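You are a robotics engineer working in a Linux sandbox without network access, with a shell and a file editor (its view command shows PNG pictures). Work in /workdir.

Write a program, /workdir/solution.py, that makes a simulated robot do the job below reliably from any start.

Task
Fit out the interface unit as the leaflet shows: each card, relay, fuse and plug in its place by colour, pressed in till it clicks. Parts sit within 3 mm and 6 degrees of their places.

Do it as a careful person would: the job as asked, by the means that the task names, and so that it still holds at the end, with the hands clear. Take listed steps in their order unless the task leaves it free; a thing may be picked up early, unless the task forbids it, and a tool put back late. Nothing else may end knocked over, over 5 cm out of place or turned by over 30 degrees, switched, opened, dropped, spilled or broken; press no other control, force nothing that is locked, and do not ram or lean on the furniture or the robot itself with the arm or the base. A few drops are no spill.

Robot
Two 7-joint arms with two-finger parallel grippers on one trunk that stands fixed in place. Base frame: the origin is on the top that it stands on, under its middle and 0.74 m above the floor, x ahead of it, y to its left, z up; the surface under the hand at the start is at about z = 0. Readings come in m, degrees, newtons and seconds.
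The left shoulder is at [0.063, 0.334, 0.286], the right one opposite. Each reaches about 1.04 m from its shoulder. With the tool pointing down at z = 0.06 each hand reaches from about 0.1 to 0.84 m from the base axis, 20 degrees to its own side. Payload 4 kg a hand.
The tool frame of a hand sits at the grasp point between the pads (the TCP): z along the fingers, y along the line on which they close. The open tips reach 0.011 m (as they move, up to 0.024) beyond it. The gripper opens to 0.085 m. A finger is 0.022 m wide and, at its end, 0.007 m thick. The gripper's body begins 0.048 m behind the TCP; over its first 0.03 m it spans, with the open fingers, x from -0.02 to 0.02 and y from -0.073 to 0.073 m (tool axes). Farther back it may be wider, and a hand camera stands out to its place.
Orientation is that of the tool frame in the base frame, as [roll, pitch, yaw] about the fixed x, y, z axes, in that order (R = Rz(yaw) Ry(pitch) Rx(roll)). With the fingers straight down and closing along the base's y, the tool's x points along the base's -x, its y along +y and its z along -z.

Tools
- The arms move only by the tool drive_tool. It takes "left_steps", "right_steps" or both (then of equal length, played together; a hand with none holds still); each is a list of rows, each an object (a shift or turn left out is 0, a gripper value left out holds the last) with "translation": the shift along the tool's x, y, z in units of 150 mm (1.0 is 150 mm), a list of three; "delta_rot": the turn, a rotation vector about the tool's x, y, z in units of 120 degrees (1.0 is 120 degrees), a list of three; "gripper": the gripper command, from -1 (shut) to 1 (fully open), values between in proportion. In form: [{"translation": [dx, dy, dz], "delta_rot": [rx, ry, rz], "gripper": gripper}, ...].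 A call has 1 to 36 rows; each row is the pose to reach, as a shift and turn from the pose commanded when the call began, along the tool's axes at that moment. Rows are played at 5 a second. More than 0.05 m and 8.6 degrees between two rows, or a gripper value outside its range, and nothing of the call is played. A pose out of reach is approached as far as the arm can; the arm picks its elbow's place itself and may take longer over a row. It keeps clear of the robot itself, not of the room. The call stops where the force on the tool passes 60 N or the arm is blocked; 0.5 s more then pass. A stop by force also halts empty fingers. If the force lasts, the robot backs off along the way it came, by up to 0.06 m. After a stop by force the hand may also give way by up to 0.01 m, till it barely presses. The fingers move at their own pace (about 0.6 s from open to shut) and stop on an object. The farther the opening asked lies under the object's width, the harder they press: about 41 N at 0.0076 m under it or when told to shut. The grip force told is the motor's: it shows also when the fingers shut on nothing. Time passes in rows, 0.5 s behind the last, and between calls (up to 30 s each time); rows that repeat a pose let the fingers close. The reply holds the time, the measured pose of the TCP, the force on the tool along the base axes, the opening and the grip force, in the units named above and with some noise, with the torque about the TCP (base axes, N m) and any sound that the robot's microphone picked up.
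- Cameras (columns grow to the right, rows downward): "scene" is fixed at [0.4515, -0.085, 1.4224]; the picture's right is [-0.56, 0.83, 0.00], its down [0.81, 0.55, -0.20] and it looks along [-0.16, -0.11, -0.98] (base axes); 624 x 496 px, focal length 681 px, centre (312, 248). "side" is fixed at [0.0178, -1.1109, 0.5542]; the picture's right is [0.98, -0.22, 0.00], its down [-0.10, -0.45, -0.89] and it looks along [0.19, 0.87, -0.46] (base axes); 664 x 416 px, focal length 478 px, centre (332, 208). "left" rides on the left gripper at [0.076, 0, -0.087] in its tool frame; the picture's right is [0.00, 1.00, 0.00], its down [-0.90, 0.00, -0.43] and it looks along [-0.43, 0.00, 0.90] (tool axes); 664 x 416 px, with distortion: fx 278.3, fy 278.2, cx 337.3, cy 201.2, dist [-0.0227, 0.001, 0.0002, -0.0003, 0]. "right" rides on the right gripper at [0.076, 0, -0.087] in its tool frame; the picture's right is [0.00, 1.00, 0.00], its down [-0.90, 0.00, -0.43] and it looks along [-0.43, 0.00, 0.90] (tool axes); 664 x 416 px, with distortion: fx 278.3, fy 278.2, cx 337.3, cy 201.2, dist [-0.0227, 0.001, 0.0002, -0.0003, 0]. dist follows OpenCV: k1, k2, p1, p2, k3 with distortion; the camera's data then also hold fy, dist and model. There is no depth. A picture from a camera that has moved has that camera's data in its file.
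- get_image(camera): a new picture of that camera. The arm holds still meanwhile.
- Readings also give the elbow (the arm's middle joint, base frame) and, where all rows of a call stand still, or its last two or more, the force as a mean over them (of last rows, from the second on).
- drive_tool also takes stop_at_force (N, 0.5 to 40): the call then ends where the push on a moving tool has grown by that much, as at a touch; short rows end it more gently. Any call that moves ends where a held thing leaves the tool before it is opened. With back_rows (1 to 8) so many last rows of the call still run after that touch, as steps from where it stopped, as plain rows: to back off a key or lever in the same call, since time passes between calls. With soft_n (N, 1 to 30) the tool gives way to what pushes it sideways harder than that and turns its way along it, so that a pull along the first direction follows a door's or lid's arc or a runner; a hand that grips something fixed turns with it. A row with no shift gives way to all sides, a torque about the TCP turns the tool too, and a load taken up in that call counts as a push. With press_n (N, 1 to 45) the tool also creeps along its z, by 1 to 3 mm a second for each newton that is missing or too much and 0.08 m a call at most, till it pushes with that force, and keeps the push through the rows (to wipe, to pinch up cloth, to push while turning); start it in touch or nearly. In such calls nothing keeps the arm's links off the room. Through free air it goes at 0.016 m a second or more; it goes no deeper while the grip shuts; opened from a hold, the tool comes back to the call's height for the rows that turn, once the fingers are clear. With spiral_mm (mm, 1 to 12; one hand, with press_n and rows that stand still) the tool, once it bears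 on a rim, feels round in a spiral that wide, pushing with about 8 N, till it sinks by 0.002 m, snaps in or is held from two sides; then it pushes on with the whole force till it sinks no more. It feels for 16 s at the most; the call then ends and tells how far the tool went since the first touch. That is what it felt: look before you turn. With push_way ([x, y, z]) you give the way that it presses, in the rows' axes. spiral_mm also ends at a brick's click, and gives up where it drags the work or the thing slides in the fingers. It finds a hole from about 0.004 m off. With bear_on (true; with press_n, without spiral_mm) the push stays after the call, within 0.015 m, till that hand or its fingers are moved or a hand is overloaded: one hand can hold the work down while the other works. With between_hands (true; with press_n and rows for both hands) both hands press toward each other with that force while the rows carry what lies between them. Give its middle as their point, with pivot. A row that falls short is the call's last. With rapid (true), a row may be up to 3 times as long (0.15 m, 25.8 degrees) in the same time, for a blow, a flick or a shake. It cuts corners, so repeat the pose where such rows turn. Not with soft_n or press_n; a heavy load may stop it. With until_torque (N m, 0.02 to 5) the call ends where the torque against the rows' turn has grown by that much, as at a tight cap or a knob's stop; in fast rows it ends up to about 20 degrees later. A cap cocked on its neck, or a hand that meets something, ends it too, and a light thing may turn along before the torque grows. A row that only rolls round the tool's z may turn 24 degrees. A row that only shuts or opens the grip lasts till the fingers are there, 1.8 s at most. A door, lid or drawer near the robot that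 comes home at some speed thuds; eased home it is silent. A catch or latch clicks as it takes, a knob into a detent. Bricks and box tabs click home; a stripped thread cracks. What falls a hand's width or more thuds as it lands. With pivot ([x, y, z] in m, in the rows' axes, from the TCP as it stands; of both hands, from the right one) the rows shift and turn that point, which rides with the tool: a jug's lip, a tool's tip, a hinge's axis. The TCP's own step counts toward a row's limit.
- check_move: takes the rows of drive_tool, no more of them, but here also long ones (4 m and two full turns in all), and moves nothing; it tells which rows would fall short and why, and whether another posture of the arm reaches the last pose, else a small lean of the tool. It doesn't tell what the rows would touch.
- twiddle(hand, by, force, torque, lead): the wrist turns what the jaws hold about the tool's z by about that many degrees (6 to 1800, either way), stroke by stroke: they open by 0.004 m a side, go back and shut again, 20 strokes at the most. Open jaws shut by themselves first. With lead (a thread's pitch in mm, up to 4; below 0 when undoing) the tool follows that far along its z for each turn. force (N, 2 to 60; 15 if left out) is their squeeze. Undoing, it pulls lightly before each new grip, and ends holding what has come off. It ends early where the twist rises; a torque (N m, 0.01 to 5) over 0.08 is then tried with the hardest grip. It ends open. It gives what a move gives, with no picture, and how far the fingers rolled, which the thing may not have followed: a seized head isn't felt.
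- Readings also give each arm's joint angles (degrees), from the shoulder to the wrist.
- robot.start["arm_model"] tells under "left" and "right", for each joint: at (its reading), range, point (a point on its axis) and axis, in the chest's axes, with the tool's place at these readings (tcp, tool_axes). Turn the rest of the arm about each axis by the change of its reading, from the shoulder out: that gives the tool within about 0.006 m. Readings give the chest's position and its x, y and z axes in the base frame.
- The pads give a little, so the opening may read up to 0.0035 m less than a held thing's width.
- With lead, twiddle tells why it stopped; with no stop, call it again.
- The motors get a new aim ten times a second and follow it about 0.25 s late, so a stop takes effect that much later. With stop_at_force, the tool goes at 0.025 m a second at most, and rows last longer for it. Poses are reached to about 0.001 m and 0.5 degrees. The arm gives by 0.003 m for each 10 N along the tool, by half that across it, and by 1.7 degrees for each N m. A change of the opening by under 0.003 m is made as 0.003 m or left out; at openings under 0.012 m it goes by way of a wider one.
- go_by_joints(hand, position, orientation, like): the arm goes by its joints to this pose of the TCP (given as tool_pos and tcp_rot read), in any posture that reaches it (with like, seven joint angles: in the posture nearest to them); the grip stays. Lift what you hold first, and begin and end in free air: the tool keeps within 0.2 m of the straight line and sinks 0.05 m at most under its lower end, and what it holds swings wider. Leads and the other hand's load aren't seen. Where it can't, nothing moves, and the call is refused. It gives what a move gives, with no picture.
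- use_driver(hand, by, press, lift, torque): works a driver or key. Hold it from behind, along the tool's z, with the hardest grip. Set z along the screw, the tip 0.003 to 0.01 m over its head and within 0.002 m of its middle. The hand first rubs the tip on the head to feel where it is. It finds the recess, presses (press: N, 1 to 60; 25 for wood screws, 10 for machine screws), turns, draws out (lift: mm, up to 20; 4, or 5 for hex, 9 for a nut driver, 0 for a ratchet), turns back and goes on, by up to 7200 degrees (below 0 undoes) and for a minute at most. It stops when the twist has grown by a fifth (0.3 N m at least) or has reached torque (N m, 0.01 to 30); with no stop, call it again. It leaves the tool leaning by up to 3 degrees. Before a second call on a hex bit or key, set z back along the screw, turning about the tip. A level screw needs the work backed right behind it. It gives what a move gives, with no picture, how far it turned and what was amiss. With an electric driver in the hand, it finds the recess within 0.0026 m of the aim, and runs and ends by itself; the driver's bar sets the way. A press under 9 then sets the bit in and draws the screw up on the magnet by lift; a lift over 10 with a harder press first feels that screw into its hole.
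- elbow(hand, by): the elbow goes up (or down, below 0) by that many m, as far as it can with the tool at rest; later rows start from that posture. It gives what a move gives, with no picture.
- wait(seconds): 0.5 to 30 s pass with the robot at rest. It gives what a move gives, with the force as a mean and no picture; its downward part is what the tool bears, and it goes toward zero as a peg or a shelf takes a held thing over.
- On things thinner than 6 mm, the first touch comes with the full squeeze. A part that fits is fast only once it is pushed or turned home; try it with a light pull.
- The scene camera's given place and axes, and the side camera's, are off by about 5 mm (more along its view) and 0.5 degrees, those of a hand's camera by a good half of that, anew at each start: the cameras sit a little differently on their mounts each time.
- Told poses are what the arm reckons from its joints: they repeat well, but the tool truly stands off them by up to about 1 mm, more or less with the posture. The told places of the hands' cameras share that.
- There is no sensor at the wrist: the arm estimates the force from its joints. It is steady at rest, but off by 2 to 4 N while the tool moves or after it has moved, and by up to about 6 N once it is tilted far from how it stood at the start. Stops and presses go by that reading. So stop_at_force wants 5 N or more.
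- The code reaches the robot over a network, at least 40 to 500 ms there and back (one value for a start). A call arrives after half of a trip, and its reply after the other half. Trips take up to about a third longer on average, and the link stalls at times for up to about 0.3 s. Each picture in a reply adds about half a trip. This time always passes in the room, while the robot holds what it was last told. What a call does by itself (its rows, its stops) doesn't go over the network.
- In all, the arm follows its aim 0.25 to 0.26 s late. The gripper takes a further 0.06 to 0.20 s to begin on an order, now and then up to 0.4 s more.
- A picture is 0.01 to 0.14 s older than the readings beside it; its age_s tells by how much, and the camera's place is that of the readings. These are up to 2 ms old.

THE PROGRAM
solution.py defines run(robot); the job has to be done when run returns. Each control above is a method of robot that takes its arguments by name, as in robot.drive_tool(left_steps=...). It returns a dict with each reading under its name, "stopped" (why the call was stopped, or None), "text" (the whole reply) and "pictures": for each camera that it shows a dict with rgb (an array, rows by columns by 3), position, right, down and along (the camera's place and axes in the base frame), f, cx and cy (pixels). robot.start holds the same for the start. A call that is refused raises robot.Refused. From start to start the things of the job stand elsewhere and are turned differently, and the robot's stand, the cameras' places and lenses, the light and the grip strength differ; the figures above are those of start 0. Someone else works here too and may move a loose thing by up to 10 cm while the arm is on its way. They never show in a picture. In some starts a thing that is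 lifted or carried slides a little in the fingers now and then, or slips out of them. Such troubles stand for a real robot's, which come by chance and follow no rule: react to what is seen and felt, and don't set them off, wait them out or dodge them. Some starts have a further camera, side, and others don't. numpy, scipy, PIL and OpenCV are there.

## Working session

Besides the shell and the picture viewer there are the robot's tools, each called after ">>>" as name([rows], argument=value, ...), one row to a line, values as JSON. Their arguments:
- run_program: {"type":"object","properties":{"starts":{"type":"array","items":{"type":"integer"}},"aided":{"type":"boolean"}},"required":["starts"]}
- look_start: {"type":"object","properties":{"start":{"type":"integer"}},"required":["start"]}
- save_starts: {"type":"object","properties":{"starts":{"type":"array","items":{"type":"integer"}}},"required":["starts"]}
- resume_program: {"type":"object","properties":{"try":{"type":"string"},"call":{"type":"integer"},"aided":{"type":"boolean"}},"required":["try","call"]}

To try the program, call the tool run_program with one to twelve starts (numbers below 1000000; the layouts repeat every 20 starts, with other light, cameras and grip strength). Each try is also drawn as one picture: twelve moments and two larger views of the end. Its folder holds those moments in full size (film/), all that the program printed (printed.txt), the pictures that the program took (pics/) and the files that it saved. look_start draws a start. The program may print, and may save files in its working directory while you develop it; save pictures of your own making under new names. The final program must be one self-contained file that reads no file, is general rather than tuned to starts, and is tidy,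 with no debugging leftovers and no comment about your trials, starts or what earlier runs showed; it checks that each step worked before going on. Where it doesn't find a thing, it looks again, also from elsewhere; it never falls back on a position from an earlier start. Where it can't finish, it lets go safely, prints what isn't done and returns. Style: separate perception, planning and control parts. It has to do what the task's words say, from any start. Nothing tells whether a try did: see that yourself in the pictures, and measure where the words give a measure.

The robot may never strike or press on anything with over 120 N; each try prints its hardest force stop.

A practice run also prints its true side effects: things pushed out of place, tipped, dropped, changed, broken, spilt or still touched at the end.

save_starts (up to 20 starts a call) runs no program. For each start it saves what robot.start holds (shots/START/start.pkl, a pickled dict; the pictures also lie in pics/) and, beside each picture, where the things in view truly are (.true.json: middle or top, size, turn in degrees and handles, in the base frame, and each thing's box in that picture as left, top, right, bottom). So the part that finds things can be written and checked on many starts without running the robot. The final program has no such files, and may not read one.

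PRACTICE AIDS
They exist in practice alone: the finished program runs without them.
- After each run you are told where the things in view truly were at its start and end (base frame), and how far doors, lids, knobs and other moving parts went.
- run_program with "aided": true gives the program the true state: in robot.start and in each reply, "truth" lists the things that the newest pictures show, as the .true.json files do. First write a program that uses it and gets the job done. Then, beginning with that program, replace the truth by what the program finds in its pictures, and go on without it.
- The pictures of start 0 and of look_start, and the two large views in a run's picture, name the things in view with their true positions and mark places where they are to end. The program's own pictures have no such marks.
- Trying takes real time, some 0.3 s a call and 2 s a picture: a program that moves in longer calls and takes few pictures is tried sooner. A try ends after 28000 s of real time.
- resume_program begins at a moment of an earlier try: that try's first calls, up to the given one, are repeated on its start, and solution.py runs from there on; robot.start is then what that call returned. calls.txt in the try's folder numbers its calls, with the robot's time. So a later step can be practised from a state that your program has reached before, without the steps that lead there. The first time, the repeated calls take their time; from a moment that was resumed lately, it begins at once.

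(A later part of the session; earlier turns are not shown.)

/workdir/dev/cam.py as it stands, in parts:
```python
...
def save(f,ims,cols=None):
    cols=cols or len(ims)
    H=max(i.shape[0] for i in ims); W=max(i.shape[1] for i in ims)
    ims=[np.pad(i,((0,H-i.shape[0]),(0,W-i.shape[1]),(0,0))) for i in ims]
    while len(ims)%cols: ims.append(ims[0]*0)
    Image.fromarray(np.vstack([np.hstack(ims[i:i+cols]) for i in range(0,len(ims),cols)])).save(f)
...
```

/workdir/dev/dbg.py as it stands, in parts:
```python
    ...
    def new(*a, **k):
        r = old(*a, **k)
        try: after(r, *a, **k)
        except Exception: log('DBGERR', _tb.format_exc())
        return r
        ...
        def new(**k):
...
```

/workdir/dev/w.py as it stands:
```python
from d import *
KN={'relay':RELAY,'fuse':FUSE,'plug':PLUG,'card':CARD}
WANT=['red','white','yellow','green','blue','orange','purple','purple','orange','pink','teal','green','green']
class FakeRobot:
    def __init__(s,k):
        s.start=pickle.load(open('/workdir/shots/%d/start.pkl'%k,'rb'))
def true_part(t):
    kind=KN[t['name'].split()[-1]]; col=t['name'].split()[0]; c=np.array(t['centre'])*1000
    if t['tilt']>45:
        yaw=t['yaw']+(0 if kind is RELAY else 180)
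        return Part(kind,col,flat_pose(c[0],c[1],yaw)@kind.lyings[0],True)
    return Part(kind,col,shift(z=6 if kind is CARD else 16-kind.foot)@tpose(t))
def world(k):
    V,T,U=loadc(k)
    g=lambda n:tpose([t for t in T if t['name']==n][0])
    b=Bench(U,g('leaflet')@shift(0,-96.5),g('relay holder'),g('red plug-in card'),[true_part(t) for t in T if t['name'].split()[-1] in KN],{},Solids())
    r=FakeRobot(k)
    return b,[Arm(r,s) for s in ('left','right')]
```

```bash
cd /workdir && cat dev/src/42_survey.py; sed -n 1,263p dev/src/23_find.py
```

```text
# ======================================================================================================================
# Control: looking around
# ======================================================================================================================

# Stretches of the bench that one picture covers, in the unit's frame: middle, width, depth and the camera's distance.
OVERVIEWS = [((330, -20, 0), 400, 480, 440), ((130, -190, 0), 400, 200, 420), ((30, 60, 0), 500, 260, 440),
             ((-270, -40, 80), 360, 400, 380)]


class Surveyor:
    """Takes the hand cameras to where perception needs pictures from, and keeps the knowledge of the bench fresh."""

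    def __init__(self, crew):
        self.crew, self.bench, self.look = crew, crew.bench, crew.look
        self.slots = SLOTS       # those of the rack that are thought to hold a card
        self.up_to_date = False

    def find_unit(self):
        views = []
        for y in (0, 150, -150, 0, 300, -300):
            views.append(self.look(patch((310, y, 0), 300, 760), 440, [self.crew.right], earlier=views))
            balance_camera(views[-1])
            fit = locate_unit(views[-1])
            if fit.support > 0.5:
                self.bench.unit = flat_pose(*fit.pose[:2, 3], heading(fit.pose))
                self.bench.unexplored = ROOM_FOR_ANYTHING.at(self.bench.unit)
                return
        raise Setback("the unit does not show")

    def calibrate(self, arm):
        """Learns how the arm's camera sits and where the unit is for this arm, from several pictures of the unit."""
        views, points = [], apply(self.bench.unit, patch((20, 0, 35), 260, 140))
        while arm.unit is None:
            if len(views) == 8:
                raise Setback(f"the {arm.side} camera cannot be calibrated")
            views.append(self.look(points, 255, [arm], earlier=views, aslant=len(views) > 3))
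            if arm is self.crew.left and len(views) == 1:
                balance_camera(views[0])
            if len(views) >= 3:
                arm.unit = calibrate(views, self.bench.unit)
        self.bench.unit = arm.unit

    def read_leaflet(self):
        """The colour of the part for each socket."""
        views, plan = [], self.bench.leaflet @ PLAN
        for _ in range(4):
            views.append(self.look(apply(plan, patch((0, 0, 4), 110, 60)), 210, earlier=views, line=-plan[:3, 2]))
            colours = read_leaflet(views[-1], fit_upright(views[-1:], LEAFLET, self.bench.leaflet, 3, 0.5).pose)
            if colours:
                return colours
        raise Setback("the leaflet cannot be read")

    def distrust(self):
        """Notes that things may no longer be where they were seen."""
        if self.up_to_date:
            self.slots, self.up_to_date = self.bench.filled_slots(), False

    def survey(self):
        """Finds everything that can be moved, and looks again from elsewhere while something is missing."""
        bench, views = self.bench, []
        for arm in self.crew.arms:
            self.crew.park(arm)
        for aslant in (False, True, True):
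            bench.parts, bench.unexplored = [], ROOM_FOR_ANYTHING.at(bench.unit)
            for i, (middle, width, depth, distance) in enumerate(OVERVIEWS):
                views.append(self.look(apply(bench.unit, patch(middle, width, depth)), distance - 60 * aslant,
                                       earlier=views[i::len(OVERVIEWS)] if aslant else views, aslant=aslant))
            found = self.find_fixtures(views)
            if found:
                self.find_parts(views)
                if not bench.missing():
                    break
        if not found:
            raise Setback("the leaflet, the holder or the rack does not show")
        bench.unexplored, self.up_to_date = Solids(), True

    def find_fixtures(self, views):
        """Locates the leaflet, the rack and the holder. Tells whether all three showed."""
        bench = self.bench
        range_of_rack = (bench.unit @ shift(-250, -20), (250, 350), 90) if bench.rack is None else (bench.rack, 130, 45)
        bench.leaflet = bench.holder = bench.rack = None
        bench.leaflet = locate(views, LEAFLET, bench.unit @ shift(100, 160), (150, 400), 45, 25, bench.things())
        level, paint = (106, COLOURS[CARD]) if self.slots else (40, "rose")
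        bench.rack = locate(views, rack_with_cards(self.slots), *range_of_rack, level, bench.things(), paint)
        if bench.leaflet is None or bench.rack is None:
            return False
        cards = joined(CARD.solids.at(bench.rack @ slot) for slot in SLOTS if bench.lacks(CARD))
        bench.holder = locate(views, HOLDER, bench.unit @ shift(250, -20), (250, 350), 90, HOLDER_TOP,
                              bench.things() + cards, "rose")
        bench.unexplored = ROOM_FOR_SMALL_PARTS + cards
        return bench.holder is not None

    def find_parts(self, overviews):
        """Looks into the rack and the holder, then on the bench for what is missing, and at last on top of things."""
        bench = self.bench
        if bench.lacks(CARD):
            view = self.look(apply(bench.rack, patch((0, 0, 108), 190, 130)), 240, earlier=overviews[len(OVERVIEWS):])
            bench.rack, cards = cards_in_rack([view], bench.rack, self.slots, replace(bench, rack=None).things())
            bench.parts += cards
        close = [self.look(apply(bench.holder, patch((0, 0, 40), 170, 100)), 220, earlier=overviews[len(OVERVIEWS):])]
        bench.holder, parts = parts_in_holder(close, bench.holder, replace(bench, holder=None).things())
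        bench.parts += parts
        unexplored = bench.unexplored
        for spots, blockers in ((bench.spots(3, 12), bench.things().grown(4)), (bench.ledges(3, 12), bench.things())):
            for kind, colour in sorted(bench.missing(), key=lambda need: -need[0].height):
                cue, room = kind.cue(colour), box(2.5 * kind.height, 2.5 * kind.height, (0, 1.2 * kind.height))
                for place in spot_paint(overviews + close, cue, spots, blockers, bench.lookalikes(cue)):
                    is_new = all(np.linalg.norm(part.centre - place) > 22 for part in bench.parts)
                    if is_new and (kind, colour) in bench.missing():
                        bench.unexplored = unexplored + room.at(shift(*place[:2]))
                        with suppress(NoView):
                            bench.parts += self.inspect(kind, colour, place, close)

    def inspect(self, kind, colour, place, close):
        """The part at a place, if any, as seen from two sides or more. Adds its pictures to the close views."""
        points, distance = patch(place, kind.height + 20), 158 + 1.35 * kind.height
        blockers, lookalikes = self.bench.things() + BENCH_TOP, self.bench.lookalikes(kind.cue(colour))
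        views = [view for view in close if np.linalg.norm(view.eye - place) < distance + 70
                 and view.sees(points, blockers).all()][-1:] or [self.look(points, distance)]
        for strictness in (1.0, 0.9, 0.7):
            views.append(self.look(points, distance, earlier=views, aslant=True))
            close += [view for view in views if view not in close]
            fits = identify_loose(views, kind, colour, place, blockers)
            if is_clear_cut(kind, fits, 0.5 * strictness, 0.87):
                return [Part(kind, colour, fits[0].pose, loose=True)]
            if len(views) > 2:
                fits = identify_stray(views, kind, colour, place, blockers, lookalikes)
                if not fits or fits[0].merit < 0.15:
                    break
                if is_clear_cut(kind, fits, 0.55 * strictness, 0.9 / strictness ** 0.5):
                    return [Part(kind, colour, fits[0].pose, loose=True, stray=True)]
        return []

    def check_unit(self):
        """Looks the unit over, and strikes off each fitted part that none of the pictures shows in its seat."""
        bench, views, doubtful = self.bench, [], dict(self.bench.fitted)
        while doubtful and len(views) < 6:
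            first = next(iter(doubtful.values()))
            views.append(self.look(patch(first.centre + 15 * UP, 60), 200 + first.kind.height / 2, earlier=views))
            doubtful = {number: part for number, part in doubtful.items()
                        if not is_in_place(views[-1], part, bench.in_unit(without=part))}
        for number in doubtful:
            del bench.fitted[number]
            self.distrust()


# ======================================================================================================================
# Perception: finding the things of the job
# ======================================================================================================================


@dataclass(eq=False)
class Part:
    kind: Kind
    colour: str
    pose: np.ndarray
    loose: bool = False   # it does not stand in a pocket, slot or socket
    stray: bool = False   # it is loose and has come to rest on or against something else than the bench

    def __str__(self):
        return f"{self.colour} {self.kind.name}"

    @property
    def centre(self):
        return apply(self.pose, self.kind.middle)

    @property
    def bulk(self):
        return self.kind.solids.at(self.pose)


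def best_of(fits):
    return max(fits, key=lambda fit: fit.merit)


def locate_unit(view):
    return refit_unit(view, search_widely([view], UNIT, IN_FRONT, (200, 400), 180, 28, blockers=ROBOT_BULK))


def refit_unit(view, pose):
    """Fits the unit with a camera that is not calibrated yet, so that it may seem a little too near, far or tilted."""
    line = unit(pose[:3, 3] - view.eye)
    return max((fit_upright([view], UNIT, shift(*depth * line) @ pose, 4, 1, 4, 0.5, reaches=(4, 3, 2.5, 2, 1.5))
                for depth in (-7, 0, 7)), key=lambda fit: fit.support)


def relocate_unit(view, pose):
    """Fits the unit near a known pose, also after a search around it, as the camera may be too far off for a fit."""
    found = search([view], UNIT, swivelled(pose, np.arange(-3, 3.1, 0.5)), 20, 28, 1.5)[0][1]
    return max((refit_unit(view, guess) for guess in (pose, found)), key=lambda fit: fit.support)


def calibrate(views, pose):
    """Calibrates the views' camera on the unit. Returns the unit's pose, or None if too few views agree on one."""
    for fit_unit in (relocate_unit, refit_unit):
        fits = [fit_unit(view, pose) for view in views]
        least = max(0.5, 0.8 * max(fit.support for fit in fits))
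        good = [(view, fit) for view, fit in zip(views, fits) if fit.support > least]
        if len(good) < 3:
            return None
        pose, misfit = correct_mount(*zip(*good))
    return pose if misfit < 0.6 else None


def locate(views, shape, near, radius, swivel, level, blockers, paint=None):
    """The pose of a large thing that stands on the bench within the radius of a pose; None if it does not show."""
    guess = search_widely(views, shape, near, radius, swivel, level, blockers=blockers, paint=paint)
    fit = fit_upright(views, shape, guess, 4, 1.5, blockers=blockers, paint=paint)
    return fit.pose if fit.support > 0.2 and fit.agreement > 0.5 else None


def read_leaflet(view, leaflet):
    """The colour for each socket, from the drawing of the finished unit; None if it does not show clearly."""
    nudges = np.array(list(itertools.product(np.arange(-6, 6.1, 0.5), np.arange(-6, 6.1, 0.5), [0])))
    tables = {kind: [] for kind in COLOURS}
    for kind, seat in SOCKETS:
        top = kind.solids[kind.finishes.index("paint")].surface()[0] * (0.6, 0.9, 0)
        drawn = apply(seat, np.unique(top, axis=0)) * (PLAN_SCALE, PLAN_SCALE, 0)
        points = apply(leaflet @ PLAN, nudges[:, None] + drawn)
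        if not view.sees(points[len(nudges) // 2]).all():
            return None
        tables[kind].append([view.sample(likeness(view, colour), view.pixels(points)).mean(1) * (colour != "white")
                             for colour in COLOURS[kind]])
    nudge = sum(np.max(table, axis=1).sum(0) for table in tables.values()).argmax()
    colours = []
    for kind, table in tables.items():
        shares = np.array(table)[..., nudge]
        for row, column in zip(*linear_sum_assignment(-shares)):
            colours.append(COLOURS[kind][column])
            if colours[-1] != "white" and shares[row, column] < max(0.1, shares[row].max()):
                return None
    return colours


def recognise(views, kind, poses, blockers):
    """The part that stands in about one of the poses, in a pocket or slot; None if there is none."""
    fit = best_of(fit_upright(views, kind, pose, 2, 1.5, 0.3, 0.3, paint=COLOURS[kind], blockers=blockers)
                  for pose in poses)
    shares = {colour: agreement(views, kind, fit.pose, colour, blockers) for colour in COLOURS[kind]}
    colour = max(shares, key=shares.get)
    return Part(kind, colour, fit.pose) if fit.support > 0.3 and shares[colour] > 0.45 else None


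def parts_in_holder(views, holder, blockers):
    """The holder's pose, the right way round, and the parts that stand in it."""
    holder = best_of(fit_upright(views, HOLDER, holder @ flip, 3, 1.5, paint="rose", blockers=blockers)
                     for flip in HALF_TURNS).pose
    found = [recognise(views, kind, [holder @ seat], blockers + HOLDER.solids.at(holder)) for kind, seat in POCKETS]
    return holder, [part for part in found if part]


def cards_in_rack(views, rack, slots, blockers):
    """The rack's pose and the cards that stand in it, given the slots that are thought to be filled."""
    rack = fit_upright(views, rack_with_cards(slots), rack, 3, 1.5, paint=COLOURS[CARD], blockers=blockers).pose
    found = []
    for slot in SLOTS:
        around = joined(CARD.solids.at(other) for other in slots if other is not slot) + RACK_BULK
        found.append(recognise(views, CARD, rack @ slot @ CARD_STANCES, blockers + around.at(rack)))
    return rack, [card for card in found if card]


def spot_paint(views, finish, spots, blockers, lookalikes):
    """Places in a grid of spots, clearest first, where the views show the finish and nothing known explains it."""
    cover = np.zeros(spots.shape[:2], np.float32)
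    for view in views:
        values = unexplained(view, finish, spots, lookalikes)
        values[values > 0] *= view.sees(spots[values > 0], blockers)
        cover = np.maximum(cover, cv2.blur(values, (7, 7)))
    places = []
    while cover.max() > 0.2 and len(places) < 4:
        places.append(spots[np.unravel_index(cover.argmax(), cover.shape)])
        cover[np.linalg.norm((spots - places[-1])[..., :2], axis=-1) < 35] = 0
    return places


def identify_loose(views, kind, colour, place, blockers):
    """Fits of a part that rests on the bench near the place, in each way that its colours allow, best first."""
    poses = np.concatenate([shift(*place[:2]) @ turn("z", np.arange(0, 360, 10)) @ rest for rest in kind.rests])
    cell = max(1.0, kind.height / 50)
    matches = search(views, kind, poses, 22 * cell, 12, cell, blockers, colour)
    guesses = kind.distinct([pose for score, pose in matches if score > 0.6 * matches[0][0]], 8)
    fits = [fit_upright(views, kind, pose, 2, 5, paint=colour, blockers=blockers) for pose in guesses]
    return sorted((fit for fit in fits if blockers.gaps(fit.pose @ kind.solids.poses[None], kind.solids)[0] > -2.5),
                  key=lambda fit: -fit.merit)


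def identify_stray(views, kind, colour, place, blockers, lookalikes):
    """Fits of a part that has come to rest near the place, on or against anything, best first."""
    centre = paint_centre(views, kind.cue(colour), place, 1.3 * kind.height, blockers, lookalikes)
    guesses = [] if centre is None else search_freely(views, kind, colour, centre, blockers, lookalikes)
    fits = [fit_edges(views, kind, pose, pose @ shift(*kind.heart), (3, 3, 3, 6, 6, 6), paint=colour, blockers=blockers,
                      reaches=(5, 4, 3, 2.5, 2, 1.5)) for pose in guesses]
    hold = kind.holds[0][1].poses[0, :3, 3]   # a part whose hold would be sunk in something is only a shadow there
    return sorted((fit for fit in fits if not blockers.near(apply(fit.pose, hold), 0.5)), key=lambda fit: -fit.merit)


def is_clear_cut(kind, fits, support, lead):
    """Whether the best of the fits is well supported, and those that differ from it stay below a share of its merit."""
    return bool(fits) and fits[0].support > support and fits[0].agreement > 0.5 and all(
        fit.merit < lead * fits[0].merit or kind.alike(fit.pose, fits[0].pose) for fit in fits[1:])


def refit_part(view, part, blockers):
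    """Fits a part again from close by, where it may be up to a centimetre from where it was thought to be."""
    level = part.bulk.corners()[..., 2].max() - 4
    guesses = [shift(*nudge) @ part.pose for nudge in ((0, 0), (3, 0), (-3, 0), (0, 3), (0, -3))]
    if part.loose:
        poses = shift(*part.centre) @ turn("z", np.arange(-15, 16, 5)) @ shift(*-part.centre) @ part.pose
        guesses += [pose for _, pose in search([view], part.kind, poses, 10, level, 1, blockers, part.colour)[:2]]
    return best_of(fit_upright([view], part.kind, guess, 2, 2.5, 0.3, 0.2, paint=part.colour, blockers=blockers)
                   for guess in guesses)


def is_in_place(view, part, blockers):
    """Whether the view shows a fitted part where it should be."""
    fit = fit_upright([view], part.kind, part.pose, 1.5, 2, 1, 1, paint=part.colour, blockers=blockers)
    distance, angle = difference(fit.pose, part.pose)
    return fit.seen > 0.25 and fit.support > 0.3 and fit.agreement > 0.45 and distance < 3 and angle < 6


def swung_to_seam(view, pose, pads):
    """The pose of a held card, swung about the pads till the board ends where the green ends, if that is in view."""
    poses = pads @ turn("y", np.arange(-4, 4.01, 0.1)) @ inverse(pads) @ pose
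    seam = CARD_SEAM * (np.sign(apply(inverse(pose), view.eye)[0]), 1, 1)
    points = np.array([apply(swung, seam) for swung in poses])
    green = np.median(view.sample(view.image, view.pixels(points)) * view.camera.gains @ (-0.5, 1, -0.5), axis=1)
    green[~view.sees(points.mean(1), CARD.solids[3].at(pose).grown(1))] = np.nan
    drops = np.nan_to_num(np.convolve(green, np.repeat([-0.1, 0, 0.1], [10, 1, 10]), "valid"))
    return poses[drops.argmax() + 10] if drops.max() > 4.5 else pose


def fit_held(view, part, grip):
    """Fits the part between the fingers. It may have slid down, as it hangs now or as it hung when it was lifted.

    Only a slide across the line of sight shows, so of these two ways the one is tried that lies more across it.
    Less likely, it has been pushed back a little the opposite way.
    """
    pose, pads = view.tool @ inverse(grip), view.tool @ shift(z=finger_tip(view.opening) - 10)
    sight = apply(inverse(pose), view.eye) - part.kind.middle
    up = min(pose[2, :3], part.pose[2, :3], key=lambda way: abs(way @ sight))
    slides = np.r_[np.arange(0, 13, 1.5), -1.5, -3, -4.5]
    fits = [fit_edges([view], part.kind, pose @ shift(*-slide * up), pads, (0.3, 0.5, 0.3, 0.2, 0.3, 0.2),
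                      paint=part.colour, reaches=(2.5, 2, 1.5)) for slide in slides]
    merits = np.array([fit.merit * fit.agreement for fit in fits]) * np.exp(np.minimum(-slides / 25, slides / 6))
    fit = fits[merits.argmax() if merits.max() > 1.1 * merits[0] else 0]
    return replace(fit, pose=swung_to_seam(view, fit.pose, pads)) if part.kind is CARD else fit


# ======================================================================================================================
# Perception: what is known about the bench
# ======================================================================================================================


@dataclass
class Bench:
    unit: np.ndarray = None
    leaflet: np.ndarray = None
    holder: np.ndarray = None
    rack: np.ndarray = None
    parts: list = field(default_factory=list)     # those that wait to be fitted
    fitted: dict = field(default_factory=dict)    # by the number of the socket
    unexplored: Solids = field(default_factory=lambda: box(4000, 4000, (0, 280)))

    def missing(self):
        """The kinds and colours of the parts that are neither fitted nor known to be somewhere."""
        known = [(part.kind, part.colour) for part in self.parts + list(self.fitted.values())]
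        return list(Counter((kind, colour) for kind in COLOURS for colour in COLOURS[kind]) - Counter(known))

    def lacks(self, kind):
        return any(own is kind for own, _ in self.missing())

    def filled_slots(self):
        return [slot for slot in SLOTS if any(difference(self.rack @ slot, part.pose)[0] < 12 for part in self.parts)]

    def in_unit(self, without=None):
        """The unit as it looks, with the parts that are in it."""
        return UNIT.solids.at(self.unit) + joined(part.bulk for part in self.fitted.values() if part is not without)

    def things(self, without=None):
        """All that stands on the bench and may hide something."""
        fixtures = ((UNIT_BULK, self.unit), (LEAFLET_BULK, self.leaflet), (HOLDER.solids, self.holder),
                    (RACK_BULK, self.rack))
        return (ROBOT_BULK + joined(bulk.at(pose) for bulk, pose in fixtures if pose is not None)
                + joined(part.bulk for part in self.parts + list(self.fitted.values()) if part is not without))

    def obstacles(self, without=None):
        borders = ROOM_FOR_BORDERS if self.unit is None else BENCH_BORDERS.at(self.unit)
        return self.things(without) + BENCH_TOP + borders + self.unexplored

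    def lookalikes(self, colours):
        """The known things that show any of the colours."""
        parts = [part.bulk for part in self.parts + list(self.fitted.values())
                 if set(colours) & {*part.kind.cue(part.colour), "blue" if part.kind is CARD else None}]
        backplane = BACKPLANE.at(self.unit) if "green" in colours else Solids()
        rack = RACK_BULK.at(self.rack) if "pink" in colours else Solids()
        return (joined(parts) + backplane + rack + LEAFLET_BULK[:1].at(self.leaflet) + ROBOT_BULK).grown(3)

    def spots(self, cell, level=0.0):
        """A level grid over the bench top."""
        xs, ys = np.meshgrid(*(np.arange(*span, cell) for span in BENCH_AREA))
        return apply(self.unit, np.stack([xs, ys, np.full(xs.shape, level)], axis=-1))

    def ledges(self, cell, level):
        """A grid over the bench top and over all that stands on it, the given level above either."""
        spots, things = self.spots(cell, 140.0), self.things() + BENCH_TOP
        drops = np.array([things.entries(row, -UP[None]).min(0) for row in spots])
        return spots - (np.clip(drops, 0, 140) - level)[..., None] * UP
```

```bash
cd /workdir && cat dev/dbg.py; grep -n "" runs/047_start232/log.txt | sed -n 60,175p | cut -c1-260
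```

```text
# ---- debugging wrapper (development only)
import time as _t, pickle as _pk, traceback as _tb
np.set_printoptions(suppress=True, linewidth=200, precision=1)
_LOG = open('log.txt', 'w'); _ST = {'clock': 0, 'truth': [], 'n': 0, 'pic': 0}; _KEEP = []
def log(*a):
    print('%6.1f #%d' % (_ST['clock'], _ST['n']), *a, file=_LOG, flush=True)
_print = print
def print(*a, **k):
    _print(*a, **k)
    if 'file' not in k: log('>>>', *a)
def _wrap(owner, name, after):
    old = owner[name] if isinstance(owner, dict) else getattr(owner, name)
    def new(*a, **k):
        r = old(*a, **k)
        try: after(r, *a, **k)
        except Exception: log('DBGERR', _tb.format_exc())
        return r
    if isinstance(owner, dict): owner[name] = new
    else: setattr(owner, name, new)
def _f(f): return 'sup %.2f agr %.2f seen %.2f' % (f.support, f.agreement, f.seen)
def _keep(tag, view, **k):
    views = view if isinstance(view, list) else [view]
    _KEEP.append(dict(tag=tag, n=_ST['n'], views=[dict(cam=dict(v.camera.__dict__), image=v.image, told=v.told_pose, tool=v.tool, opening=v.opening) for v in views], **k))
def _terr(name, centre):
    c = [np.array(t['centre']) * 1000 - centre for t in _ST['truth'] if t['name'].split()[0] == name.split()[0] and t['name'].split()[-1] == name.split()[-1]]
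    return min(c, key=np.linalg.norm) if c else None
G = globals()
_wrap(G, 'locate_unit', lambda r, v: log('unit', _f(r), r.pose[:3, 3], '%.1f' % heading(r.pose)))
_wrap(G, 'refit_unit', lambda r, v, p: log(' refit_unit', _f(r)))
_wrap(G, 'correct_mount', lambda r, v, f: log('calibrate', r[0][:2, 3], '%.2f misfit %.2f' % (heading(r[0]), r[1]), twist_of(v[0].camera.correction), v[0].camera.gains * 100))
_wrap(G, 'locate', lambda r, v, *a, **k: log('locate', None if r is None else (r[:2, 3], round(heading(r), 1))))
_wrap(G, 'read_leaflet', lambda r, *a: log('leaflet', r and ' '.join(c[:3] for c in r)))
_wrap(G, 'parts_in_holder', lambda r, *a: log('holder', round(heading(r[0])), [str(p) for p in r[1]]))
_wrap(G, 'cards_in_rack', lambda r, *a: log('rack', round(heading(r[0])), [(p.colour, round(heading(p.pose))) for p in r[1]]))
def _il(r, v, kind, col, place, b):
    log('identify', col, kind.name, len(v), place[:2], ['%.2f/%.2f' % (f.support, f.agreement) for f in r[:3]], r and _terr(col + ' ' + kind.name, apply(r[0].pose, kind.middle)))
    _keep('identify', v, kind=kind.name, colour=col, place=place, pose=r[0].pose if r else None)
_wrap(G, 'identify_loose', _il)
def _is(r, v, kind, col, place, b, l):
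    log('stray', col, kind.name, len(v), place, ['%.2f/%.2f' % (f.support, f.agreement) for f in r[:3]], r and (_terr(col + ' ' + kind.name, apply(r[0].pose, kind.middle)), round(angles_to(r[0].pose[:3, 2], UP))))
    _keep('stray', v, kind=kind.name, colour=col, place=place, pose=r[0].pose if r else None, blockers=b.__dict__, lookalikes=l.__dict__)
_wrap(G, 'identify_stray', _is)
_wrap(G, 'spot_paint', lambda r, v, f, *a: log('spots', f, len(v), *[p.astype(int) for p in r]))
def _state(b): return dict(unit=b.unit, holder=b.holder, rack=b.rack, leaflet=b.leaflet, parts=[(p.kind.name, p.colour, p.pose, p.loose, p.stray) for p in b.parts], fitted={n: (p.kind.name, p.colour, p.pose) for n, p in b.fitted.items()})
def _sv(r, s):
    log('SURVEYED missing', [(k.name, c) for k, c in s.bench.missing()])
    _KEEP.append(dict(tag='bench', n=_ST['n'], views=[], truth=_ST['truth'], **_state(s.bench)))
_wrap(Surveyor, 'survey', _sv)
def _rp(r, v, part, b):
    log('refit', part, _f(r), 'moved', twist_of(inverse(part.pose) @ r.pose), 'truth', _terr(str(part), apply(r.pose, part.kind.middle)))
    _keep('refit', v, kind=part.kind.name, colour=part.colour, pose=r.pose, before=part.pose, truth=_ST['truth'], loose=part.loose)
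_wrap(G, 'refit_part', _rp)
def _fh(r, v, part, grip):
    pads = v.tool @ shift(z=finger_tip(v.opening) - 10)
    log('held', part, _f(r), 'moved', twist_of(inverse(pads) @ r.pose @ grip @ inverse(v.tool) @ pads), 'truth', _terr(str(part), apply(r.pose, part.kind.middle)))
    e = _terr(str(part), apply(v.tool @ inverse(grip), part.kind.middle))
    if e is not None: log('   SLIDE true', v.tool[:3, :3].T @ e, 'fit', v.tool[:3, :3].T @ (apply(r.pose, part.kind.middle) - apply(v.tool @ inverse(grip), part.kind.middle)), 'g', -10 * v.tool[2, :3])
    _keep('held', v, kind=part.kind.name, colour=part.colour, pose=r.pose, grip=grip, source=part.pose, truth=_ST['truth'])
_wrap(G, 'fit_held', _fh)
_wrap(Crew, 'sight_unit', lambda r, s, arm, v, place: log(' sight', (inverse(arm.unit @ place) @ r @ place)[:3, 3]))
def _ch(p, parts, seat, crew, failed):
    _KEEP.append(dict(tag='bench', n=_ST['n'], views=[], truth=_ST['truth'], postures=[a.posture for a in crew.arms], seat=seat, **_state(crew.bench)))
    if p is None: return
    part = p.part
    log('== socket', len(crew.bench.fitted), part, 'STRAY' if part.stray else 'loose' if part.loose else '', p.arm.side, 'STAGED' if p.staged else '', 'cost %.1f grip %.1f w %d tilt %d/%d cam%+.1f' % (p.cost, p.grip.cost, p.grip.width, tilts(part.pose @ p.grip.pose), tilts(p.target @ p.grip.pose), (p.target @ p.grip.pose)[2, 0]), p.target[:2, 3], 'cpu %.0f' % _t.process_time())
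_wrap(G, 'choose_transfer', _ch)
def _ip(r, v, part, b):
    fit = fit_upright([v], part.kind, part.pose, 1.5, 2, 1, 1, paint=part.colour, blockers=b)
    log('inplace', r, part, _f(fit), '%.1f %.1f' % difference(fit.pose, part.pose))
_wrap(G, 'is_in_place', _ip)
def _mv(r, s, pose, *a, **k):
    if not r: log('  move short', pose[:3, 3] - s.pose[:3, 3], 'ang %.1f' % difference(pose, s.pose)[1])
_wrap(Arm, 'move', _mv)
_wrap(Crew, 'go', lambda r, s, arm, p: r or log('  NO ROUTE', arm.side, arm.posture, p))
_run = run
def run(robot):
    def hook(name):
        old = getattr(robot, name)
        def new(**k):
            _ST['n'] += 1
            side = 'left' if 'left_steps' in k or k.get('hand') == 'left' else 'right'
            before = _ST.get(side)
            try: r = old(**k)
            except robot.Refused as e: log('  REFUSED', side, str(e)[:40]); _ST['n'] -= 1; raise
            _ST['clock'] = r.get('clock', _ST['clock'])
            if r.get('truth'): _ST['truth'] = r['truth']
            if side + '_tool_pos' in r: _ST[side] = np.array(r[side + '_tool_pos']) * 1000
            for sd in ('left', 'right'):
                if sd + '_joint angles' in r: _ST[sd + 'q'] = np.array(r[sd + '_joint angles'])
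            if 'press_n' in k: log('  press', k['press_n'], k.get('spiral_mm', ''), _ST[side] - before, 'z %.1f' % _ST[side][2], 'F', r[side + '_wrist_force'], 'w %.1f' % (1000 * r[side + '_grip_width']), r.get('heard'), (r['stopped'] or '')[30:110])
            elif r.get('stopped') or r.get('heard'): log('  ', name, 'heard', r.get('heard'), (r['stopped'] or '')[:140])
            return r
        setattr(robot, name, new)
    for n in ('drive_tool', 'go_by_joints', 'get_image'): hook(n)
    try: _run(robot)
    except Exception: log(_tb.format_exc()); _print(_tb.format_exc()[-400:])
    finally:
        log('END cpu %.0f rss %d' % (_t.process_time(), __import__('resource').getrusage(0).ru_maxrss / 1024)); _pk.dump(_KEEP, open('keep.pkl', 'wb'))
_wrap(G, 'plan_presses', lambda r, part, crew: log('  top', part, len(r), r and (r[0][0].side, r[0][2][:3, 3], round(heading(r[0][2])))))
60: 307.0 #109 spots ('pink',) 9 [ 172 -377   12] [ -42 -491   12]
61: 320.1 #113 identify pink fuse 2 [ 173.  -377.3] ['0.72/0.88', '0.25/0.78'] None
62: 320.1 #113 SURVEYED missing []
63: 320.1 #113 == socket 1 white card  left  cost 2.2 grip 1.0 w 30 tilt 2/0 cam+0.0 [319.9 185.4] cpu 73
64: 331.3 #117 refit white card sup 0.66 agr 0.76 seen 0.78 moved [ 1.  -0.3  0.   0.   0.  -0.1] truth None
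65: 341.6 #123 held white card sup 0.51 agr 0.60 seen 0.82 moved [ 0.3  0.8  0.4 -0.1  2.8 -0.1] truth None
66: 341.6 #123  sight [ 0.2  0.2 -0.1]
67: 351.4 #127   press 18.0  [-0.1  0.3 -3.1] z 152.1 F [-4.6, 7.9, 16.9] w 30.0 None 
68: 368.2 #128   press 36.0 3 [ 1.4 -1.5  0.3] z 152.4 F [0.7, -0.8, 7.0] w 30.0 None 
69: 385.0 #129   press 36.0 3 [ 2.5  1.5 -0.4] z 152.0 F [-4.4, -2.0, 3.4] w 30.0 None 
70: 401.9 #130   press 36.0 5 [-1.3 -1.3  0.2] z 152.2 F [-3.8, 2.1, 5.8] w 30.0 None 
71: 405.0 #131    drive_tool heard pop 
72: 405.0 #132 held white card sup 0.58 agr 0.78 seen 0.82 moved [-0.1  0.3  2.9 -0.1 -1.   0.2] truth None
73: 405.0 #132  sight [ 0.2  0.  -0. ]
74: 414.7 #136   press 18.0  [-0.2 -0.2 -7.1] z 150.6 F [-4.8, 2.1, 17.6] w 30.0 None 
75: 417.4 #137   press 36.0  [-0.9 -0.4 -4.9] z 145.7 F [-9.4, 4.0, 37.0] w 30.0 snap 
76: 421.4 #139   move short [-1.3 -0.1 13.2] ang 0.0
77: 422.4 #140 == socket 2 yellow card  left  cost 1.8 grip 1.0 w 30 tilt 2/0 cam+0.0 [320. 160.] cpu 76
78: 429.1 #143 refit yellow card sup 0.66 agr 0.90 seen 0.78 moved [-0.1 -1.3 -0.  -0.  -0.   0. ] truth None
79: 442.9 #150 held yellow card sup 0.56 agr 0.83 seen 0.81 moved [-0.  -0.   0.2  0.1 -0.9 -0.1] truth None
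80: 442.9 #150  sight [ 0.1  0.  -0. ]
81: 452.4 #154   press 18.0  [ 0.5  0.  -6.9] z 148.7 F [-4.3, 2.4, 17.7] w 30.0 None 
82: 455.0 #155   press 36.0  [-0.1 -0.1 -4.2] z 144.5 F [-7.6, 4.9, 35.4] w 30.0 snap 
83: 459.0 #157   move short [-0.1  0.2 13.6] ang 0.1
84: 460.0 #158 == socket 3 green card  right  cost 1.5 grip 1.3 w 30 tilt 12/10 cam+0.2 [320.  134.6] cpu 78
85: 473.2 #164 refit green card sup 0.63 agr 0.97 seen 0.80 moved [-0.9 -1.7 -0.1  0.  -0.  -0.6] truth None
86: 484.4 #170 held green card sup 0.62 agr 0.69 seen 0.80 moved [-0.   0.3  0.1  0.  -0.1 -0.2] truth None
87: 484.4 #170  sight [-0.6  0.4 -0.1]
88: 493.9 #174   press 18.0  [ 0.5  0.1 -6.7] z 150.3 F [-2.3, -2.6, 17.3] w 30.0 None 
89: 496.6 #175   press 36.0  [-0.2  0.5 -4.5] z 145.8 F [-7.2, -7.8, 34.5] w 30.0 snap 
90: 500.1 #177   move short [-0.1  0.8 20.3] ang 0.7
91: 501.1 #178 == socket 4 blue card  right  cost 2.1 grip 1.5 w 30 tilt 22/20 cam+0.3 [320.1 109.2] cpu 79
92: 507.3 #182 refit blue card sup 0.70 agr 0.94 seen 0.85 moved [-1.7 -4.  -0.1  0.  -0.   0.1] truth None
93: 520.7 #189 held blue card sup 0.60 agr 0.80 seen 0.74 moved [-0.3  0.2 -0.2 -0.1  0.2  0.1] truth None
94: 520.7 #189  sight [-0.8  0.2 -0.1]
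95: 525.2 #192    drive_tool heard None stopped in row 4 (right hand): the force on the tool changed by as much as was asked; the commanded pose now lies on the row's line, as far 
96: 525.2 #192   move short [  1.3  -0.5 -67.1] ang 0.2
97: 531.3 #194   press 18.0  [ 0.   0.3 -4.3] z 152.6 F [-7.9, -2.3, 17.1] w 30.0 None 
98: 538.9 #195   press 36.0 3 [-0.1 -0.5 -8.3] z 144.3 F [0.5, 1.0, -1.7] w 30.4 snap : it sank and bears again, or is held from two sides; the commanded pose is now 
99: 541.8 #197 == socket 5 orange relay loose right  cost 3.3 grip 1.7 w 28 tilt 40/50 cam+0.8 [354.2  48.1] cpu 81
100: 547.4 #200 refit orange relay sup 0.71 agr 0.83 seen 1.00 moved [ 0.1 -0.5 -0.2 -0.4  0.  -0. ] truth None
101: 561.6 #208 held orange relay sup 0.66 agr 0.76 seen 0.88 moved [0.1 0.2 0.3 0.  0.4 0. ] truth None
102: 561.6 #208  sight [0.6 0.1 0.1]
103: 568.2 #212   press 18.0  [-0.8  0.2 -8.8] z 63.1 F [-3.2, -3.5, 19.4] w 28.1 snap 
104: 571.6 #214   move short [-0.9 -0.9  7.3] ang 0.6
105: 572.4 #215   top orange relay 24 ('right', array([354.2,  48.1,  91.7]), -30)
106: 586.2 #222   press 26.0  [ 0.2  0.5 -2.4] z 93.0 F [-4.7, -2.1, 25.7] w 0.0 None 
107: 587.6 #223   move short [-0.4  0.9 13.3] ang 0.1
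108: 588.7 #224 == socket 6 purple relay  right  cost 0.7 grip 0.1 w 28 tilt 4/5 cam+0.1 [354.3   8.1] cpu 86
109: 596.9 #227 refit purple relay sup 0.70 agr 0.75 seen 0.90 moved [-0.2  0.5 -0.1 -0.   0.1  0. ] truth None
110: 606.1 #233 held purple relay sup 0.55 agr 0.87 seen 0.73 moved [-0.  0. -0.  0. -0. -0.] truth None
111: 606.1 #233  sight [-0.5 -0.3  0.3]
112: 612.7 #237   press 18.0  [ -0.6   0.2 -10. ] z 72.9 F [-3.0, -2.3, 18.0] w 28.1 snap 
113: 616.0 #239   move short [-0.5 -0.4  8.3] ang 0.1
114: 616.8 #240   top purple relay 24 ('right', array([354.3,   8.1,  91.7]), -90)
115: 624.4 #245   press 26.0  [ 0.1  0.7 -1.3] z 92.9 F [-5.1, -4.1, 25.3] w 0.0 None 
116: 625.9 #246   move short [ 0.1  1.1 13.6] ang 0.1
117: 626.9 #247 == socket 7 purple relay loose right  cost 4.2 grip 1.7 w 28 tilt 35/55 cam-0.8 [354.3 -31.9] cpu 87
118: 644.0 #250 refit purple relay sup 0.82 agr 0.98 seen 1.00 moved [ 0.   0.4  0.6  0.   0.  -0. ] truth None
119: 661.9 #258 held purple relay sup 0.82 agr 0.99 seen 0.73 moved [ 0.4 -0.6  0.3  0.  -0.  -0. ] truth None
120: 661.9 #258  sight [ 0.9 -0.1  0.6]
121: 668.6 #262   press 18.0  [ 0.3 -1.2 -9.5] z 62.6 F [-0.9, -4.7, 18.0] w 28.1 snap 
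122: 672.0 #264   move short [-0.1 -1.3  6.5] ang 0.4
123: 672.9 #265   top purple relay 24 ('right', array([354.3, -31.9,  91.7]), -30)
124: 685.5 #271   press 26.0  [ 0.3  0.9 -1.5] z 93.0 F [-3.9, -2.3, 24.4] w 0.0 None 
125: 686.9 #272   move short [-0.4  0.5 11. ] ang 0.1
126: 687.8 #273 == socket 8 orange relay loose right STAGED cost 3.8 grip 0.4 w 28 tilt 5/5 cam-0.1 [ 452.  -420.8] cpu 92
127: 698.2 #276 refit orange relay sup 0.76 agr 0.43 seen 1.00 moved [ 0.  -0.4 -0.5 -0.2  0.   0. ] truth None
128: 715.1 #285 == socket 8 orange relay loose left  cost 2.5 grip 1.7 w 28 tilt 55/35 cam-0.6 [354.4 -71.9] cpu 93
129: 725.6 #290 refit orange relay sup 0.74 agr 0.97 seen 1.00 moved [ 0.1 -0.8  0.4 -0.1  0.   0. ] truth None
130: 741.8 #299 held orange relay sup 0.67 agr 0.97 seen 0.75 moved [ 0.3 -0.4  1.   0.  -0.2 -0. ] truth None
131: 741.8 #299  sight [ 0.1 -0.2  0.1]
132: 748.3 #303   press 18.0  [  0.   -0.4 -10.1] z 65.7 F [-4.0, 3.2, 19.1] w 28.1 snap 
133: 751.9 #305   move short [ 0.5 -0.6  9.4] ang 0.6
134: 752.7 #306   top orange relay 24 ('left', array([354.4, -71.9,  91.7]), -60)
135: 762.4 #311   press 26.0  [ 0.4 -0.3 -2.2] z 92.5 F [-5.6, 6.8, 27.0] w 0.0 None 
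136: 763.9 #312   move short [ 0.5 -0.5 13.8] ang 0.1
137: 764.9 #313 == socket 9 pink fuse loose right  cost 5.8 grip 4.3 w 30 tilt 47/40 cam+0.6 [280.2  47.9] cpu 95
138: 775.0 #318 refit pink fuse sup 0.62 agr 0.88 seen 1.00 moved [ 0.1  1.  -0.6  0.   0.   0. ] truth None
139: 790.9 #327 held pink fuse sup 0.76 agr 1.00 seen 0.83 moved [ 0.2  0.1  0.1 -0.   0.1  0. ] truth None
140: 790.9 #327  sight [0.6 0.3 0.1]
141: 797.7 #331   press 18.0  [  0.2   1.3 -10.2] z 57.0 F [-1.2, -4.2, 17.3] w 30.0 snap 
142: 801.0 #333   move short [ 0.2 -0.2  9.5] ang 1.1
143: 801.9 #334   top pink fuse 12 ('right', array([280.2,  47.9,  71.7]), 90)
144: 814.0 #340   press 26.0  [ 0.3  0.7 -2.9] z 72.4 F [-3.4, -3.5, 26.0] w 0.0 None 
145: 815.6 #341   move short [ 0.1  0.9 12.1] ang 0.2
146: 816.7 #342 == socket 10 teal fuse  left  cost 0.3 grip 0.2 w 11 tilt 0/0 cam-0.0 [280.3   7.9] cpu 99
147: 831.1 #348 refit teal fuse sup 0.71 agr 0.97 seen 0.98 moved [ 0.1  0.2 -0.   0.   0.   0.3] truth None
148: 839.7 #354 held teal fuse sup 0.59 agr 0.97 seen 0.65 moved [-0.2  0.2 -0.1 -0.   0.1  0. ] truth None
149: 839.7 #354  sight [-0.2 -0.3  0.3]
150: 846.3 #358   press 18.0  [  0.5  -0.1 -11.1] z 57.5 F [-1.2, 1.2, 16.5] w 10.8 snap 
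151: 849.6 #360   move short [ 0.5 -0.9  7.4] ang 0.1
152: 850.5 #361   top teal fuse 24 ('left', array([280.3,   7.9,  71.7]), 0)
153: 857.6 #366   press 26.0  [ 0.3 -2.2 -3. ] z 72.1 F [-3.1, 2.3, 26.0] w 0.0 None 
154: 859.1 #367   move short [ 0.5 -2.3 11.4] ang 0.4
155: 859.9 #368 == socket 11 green plug  left  cost 0.5 grip 0.5 w 15 tilt 0/0 cam-0.0 [280.3 -32.1] cpu 105
156: 867.6 #371 refit green plug sup 0.86 agr 0.79 seen 0.94 moved [ 0.1  0.2  0.   0.  -0.   0. ] truth None
157: 875.9 #377 held green plug sup 0.57 agr 0.87 seen 0.78 moved [-0.2  0.  -0.1  0.  -0.  -0. ] truth None
158: 875.9 #377  sight [-0.3  0.   0.3]
159: 882.5 #381   press 18.0  [  0.7  -0.4 -10.5] z 56.7 F [-3.3, 1.8, 18.2] w 14.9 snap 
160: 885.8 #383   move short [-0.1 -0.6  6.8] ang 0.0
161: 886.6 #384   top green plug 24 ('left', array([280.3, -32.1,  68.7]), 0)
162: 894.1 #389   press 26.0  [ 0.2 -0.7 -1.9] z 70.5 F [-4.2, 4.2, 25.1] w 0.0 None 
163: 895.6 #390   move short [ 0.  -1.1 11.8] ang 0.2
164: 896.5 #391 == socket 12 green plug  left  cost 0.6 grip 0.5 w 15 tilt 0/0 cam-0.0 [280.4 -72.1] cpu 107
165: 901.9 #394 refit green plug sup 0.91 agr 0.79 seen 0.94 moved [-0.  -0.1  0.  -0.  -0.  -0.1] truth None
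166: 910.4 #400 held green plug sup 0.56 agr 0.84 seen 0.78 moved [ 0.   0.2 -0.  -0.  -0.   0. ] truth None
167: 910.4 #400  sight [-0.2 -0.   0.4]
168: 917.0 #404   press 18.0  [-0.6 -0.6 -3.4] z 64.8 F [-2.9, 4.3, 19.4] w 14.9 None 
169: 920.5 #405   press 36.0 3 [ 0.2  0.5 -7.6] z 57.2 F [-0.3, -0.3, 0.5] w 14.9 snap  it sank and bears again, or is held from two sides; the commanded pose is now t
170: 923.3 #407   top green plug 24 ('left', array([280.4, -72.1,  68.7]), 0)
171: 930.5 #412   press 26.0  [ 0.4 -1.1 -1.3] z 70.7 F [-2.5, 6.5, 26.4] w 0.0 None 
172: 932.0 #413   move short [ 0.4 -0.8 11.9] ang 0.1
173: 937.6 #417 inplace True red card sup 0.72 agr 0.84 seen 1.00 1.2 0.3
174: 937.6 #417 inplace True white card sup 0.69 agr 0.68 seen 1.00 1.6 0.1
175: 937.6 #417 inplace True yellow card sup 0.69 agr 0.82 seen 0.78 1.1 0.3
```

```bash
cd /workdir && sed -n 20,60p runs/047_start232/log.txt | cut -c1-220; ls runs/047_start232/ runs/047_start232/film; ls runs/047_start232/pics | tr '\n' ' '; cat dev/k.py; sed -n 120,142p runs/047_start232/calls.txt | cut -c1-250
```

```text
  57.0 #18 calibrate [320.2  68. ] -89.90 misfit 0.12 [-0.1  0.1  0.3  0.1  0.  -0.1] [ 94.2 100.  106.5]
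  57.0 #18  refit_unit sup 0.81 agr 0.85 seen 0.98
  57.0 #18  refit_unit sup 0.83 agr 0.86 seen 0.96
  57.0 #18  refit_unit sup 0.86 agr 0.88 seen 0.82
  57.0 #18 calibrate [320.2  68. ] -89.90 misfit 0.12 [-0.1  0.1  0.3  0.1  0.  -0.1] [ 94.2 100.  106.5]
  95.1 #31 locate (array([ 487.2, -120. ]), np.float64(-90.0))
  95.1 #31 locate (array([261.9, 370. ]), np.float64(-96.3))
  95.1 #31 locate (array([ 231.4, -189.1]), np.float64(-94.2))
 107.1 #33 rack -96 [('yellow', -96), ('blue', -96), ('red', -96), ('green', -96), ('white', -96)]
 115.9 #36 holder -94 ['purple relay', 'green plug', 'teal fuse', 'green plug']
 115.9 #36 spots ('orange',) 5 [ 331 -283   12] [ 385 -250   12] [ 397 -283   12] [ 343 -316   12]
 123.2 #38 identify orange relay 2 [ 331.8 -284. ] ['0.72/0.53'] None
 128.7 #40 identify orange relay 2 [ 385.7 -250.9] ['0.70/0.97', '0.20/0.93'] None
 128.7 #40 spots ('purple',) 7 [ 367 -157   12]
 140.6 #45 identify purple relay 2 [ 367.6 -157.9] ['0.72/0.96', '0.41/0.87', '0.21/0.83'] None
 140.6 #45 spots ('pink',) 9 [ 178 -377   12]
 156.5 #50 identify pink fuse 2 [ 179.  -377.2] ['0.68/0.55'] None
 156.5 #50 SURVEYED missing []
 165.0 #52 leaflet red whi yel gre blu ora pur pur ora pin tea gre gre
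 165.0 #52 == socket 0 red card  right  cost 1.7 grip 1.4 w 30 tilt 17/15 cam+0.3 [319.9 210.8] cpu 44
 180.0 #59 refit red card sup 0.69 agr 0.95 seen 0.80 moved [-0.6 -1.4 -0.  -0.   0.  -0.1] truth None
 192.1 #65 held red card sup 0.77 agr 0.70 seen 0.76 moved [-1.2  0.4  4.3 -0.1 -0.3 -0. ] truth None
 192.1 #65  sight [-0.4  0.5 -0.1]
 202.5 #69   press 18.0  [ 0.1  0.3 -7.7] z 154.2 F [-4.5, -5.4, 16.6] w 30.0 None 
 205.1 #70   press 36.0  [ -0.5   1.7 -10.2] z 144.0 F [-7.2, -11.1, 35.4] w 30.0 snap 
 208.5 #72   move short [-1.   1.1 25. ] ang 0.7
 209.7 #73 == socket 1 white card  right  cost 1.3 grip 1.1 w 30 tilt 7/5 cam+0.1 [319.9 185.4] cpu 46
 214.4 #76 refit white card sup 0.70 agr 0.83 seen 0.78 moved [ 0.2 -1.7 -0.  -0.   0.  -0.2] truth None
 221.8 #80    drive_tool heard None stopped in row 5 (right hand): the held thing left the tool; the commanded pose is now the measured one
 223.4 #81 >>> Setback: the white card has slipped out of the fingers.
 264.3 #96 locate (array([ 487.8, -119.5]), np.float64(-89.9))
 264.3 #96 locate (array([260.4, 368.6]), np.float64(-96.2))
 264.3 #96 locate (array([ 232.3, -187.5]), np.float64(-94.1))
 275.3 #98 rack -96 [('yellow', -96), ('blue', -96), ('green', -96), ('white', -96)]
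 283.4 #101 holder -94 ['purple relay', 'green plug', 'teal fuse', 'green plug']
 283.4 #101 spots ('orange',) 5 [ 334 -283   12] [ 385 -256   12]
 292.8 #105 identify orange relay 2 [ 334.8 -284. ] ['0.71/0.94', '0.43/0.85'] None
 301.6 #107 identify orange relay 2 [ 385.8 -256.9] ['0.64/0.87', '0.24/0.74'] None
 301.6 #107 spots ('purple',) 8 [ 364 -151   12] [ 397 -163   12]
 307.0 #109 identify purple relay 2 [ 364.6 -151.9] ['0.67/0.94', '0.27/0.83', '0.21/0.83'] None
 307.0 #109 spots ('pink',) 9 [ 172 -377   12] [ -42 -491   12]
runs/047_start232/:
calls.txt
film
film.png
keep.pkl
log.txt
pics
printed.txt
solution.py

runs/047_start232/film:
00_0s.png
01_26s.png
02_69s.png
03_107s.png
04_146s.png
05_205s.png
06_264s.png
07_402s.png
08_501s.png
09_619s.png
10_855s.png
11_949s.png
000_left.json 000_left.png 000_right.json 000_right.png 000_scene.json 000_scene.png 000_side.json 000_side.png 005_right.json 005_right.png 008_right.json 008_right.png 011_right.json 011_right.png 014_right.json 014_right.png 020_left.json 020_left.png 023_left.json 023_left.png 026_left.json 026_left.png 033_right.json 033_right.png 037_right.json 037_right.png 042_right.json 042_right.png 044_right.json 044_right.png 047_right.json 047_right.png 051_right.json 051_right.png 054_right.json 054_right.png 056_right.json 056_right.png 059_right.json 059_right.png 062_right.json 062_right.png 066_right.json 066_right.png 069_right.json 069_right.png 072_right.json 072_right.png 080_right.json 080_right.png 087_right.json 087_right.png 100_right.json 100_right.png 113_right.json 113_right.png 116_right.json 116_right.png 119_right.json 119_right.png 124_left.json 124_left.png 126_left.json 126_left.png 130_left.json 130_left.png 132_left.json 132_left.png 134_left.json 134_left.png 137_left.json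 137_left.png 139_left.json 139_left.png 141_left.json 141_left.png 144_left.json 144_left.png 148_left.json 148_left.png 155_left.json 155_left.png 166_left.json 166_left.png 178_left.json 178_left.png 185_left.json 185_left.png 200_right.json 200_right.png 207_right.json 207_right.png 220_right.json 220_right.png 227_right.json 227_right.png 239_right.json 239_right.png 248_right.json 248_right.png 268_right.json 268_right.png 274_right.json 274_right.png 292_right.json 292_right.png 301_right.json 301_right.png 320_right.json 320_right.png 334_left.json 334_left.png 344_left.json 344_left.png 364_right.json 364_right.png 373_right.json 373_right.png 395_left.json 395_left.png 401_left.json 401_left.png 419_left.json 419_left.png 425_left.json 425_left.png 443_left.json 443_left.png 449_left.json 449_left.png 466_left.json 466_left.png 468_left.json 468_left.png from w import *
def keep(run):
    K=pickle.load(open(glob.glob('/workdir/runs/%s*'%run)[0]+'/keep.pkl','rb'))
    for k in K:
        k['V']=[View(Camera(**v['cam']),v['image'].astype(np.float32),v['told'],v['tool'],v['opening']) for v in k['views']]
        if 'kind' in k: k['K']=KN[k['kind']]
    return K
if __name__=='__main__':
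    K=keep(sys.argv[1]); ims=[]
    for k in K:
        if k['n'] in list(map(int,sys.argv[2:])) and k.get('pose') is not None:
            v=k['V'][-1]; sc=2 if k['K'] is CARD else 5 if k['tag']!='held' else 3
            it=[(k['K'],k['pose'])]
            if k['tag']=='held': it.append((k['K'],v.tool@inverse(k['grip']),(0,0,255)))
            a=draw(v,it,sc,400); 
            uv=(v.pixels(apply(k['pose'],k['K'].middle))+.5)*sc
            raw=draw(v,[],sc); x0=int(np.clip(uv[0]-200,0,raw.shape[1]-400)); y0=int(np.clip(uv[1]-200,0,raw.shape[0]-400))
            ims+=[label(raw[y0:y0+400,x0:x0+400].copy(),'%s %d'%(k['tag'],k['n'])),a]
    save('/workdir/view/k.png',ims,4)
120 336.7 s drive_tool
121 339.8 s drive_tool
122 341.6 s go_by_joints
123 341.8 s get_image
124 343.5 s drive_tool
125 344.7 s drive_tool
126 348.7 s drive_tool
127 351.4 s drive_tool
128 368.2 s drive_tool
129 385.0 s drive_tool
130 401.9 s drive_tool
131 405.0 s drive_tool
132 405.1 s get_image
133 407.0 s drive_tool
134 408.2 s drive_tool
135 412.1 s drive_tool
136 414.7 s drive_tool
137 417.4 s drive_tool
138 419.4 s drive_tool
139 421.4 s drive_tool
140 422.4 s drive_tool
141 424.7 s drive_tool
142 429.1 s go_by_joints
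```

```bash
cd /workdir && python3 dev/k.py 047_start232 123 132 150 && python3 - <<'E'
from PIL import Image
a=[Image.open('runs/047_start232/pics/%s_left.png'%n) for n in ('148','155','166','178')]
W=Image.new('RGB',(1328,832))
for i,im in enumerate(a): W.paste(im,((i%2)*664,(i//2)*416))
W.save('view/m.png')
E
```

```text
(no output)
```

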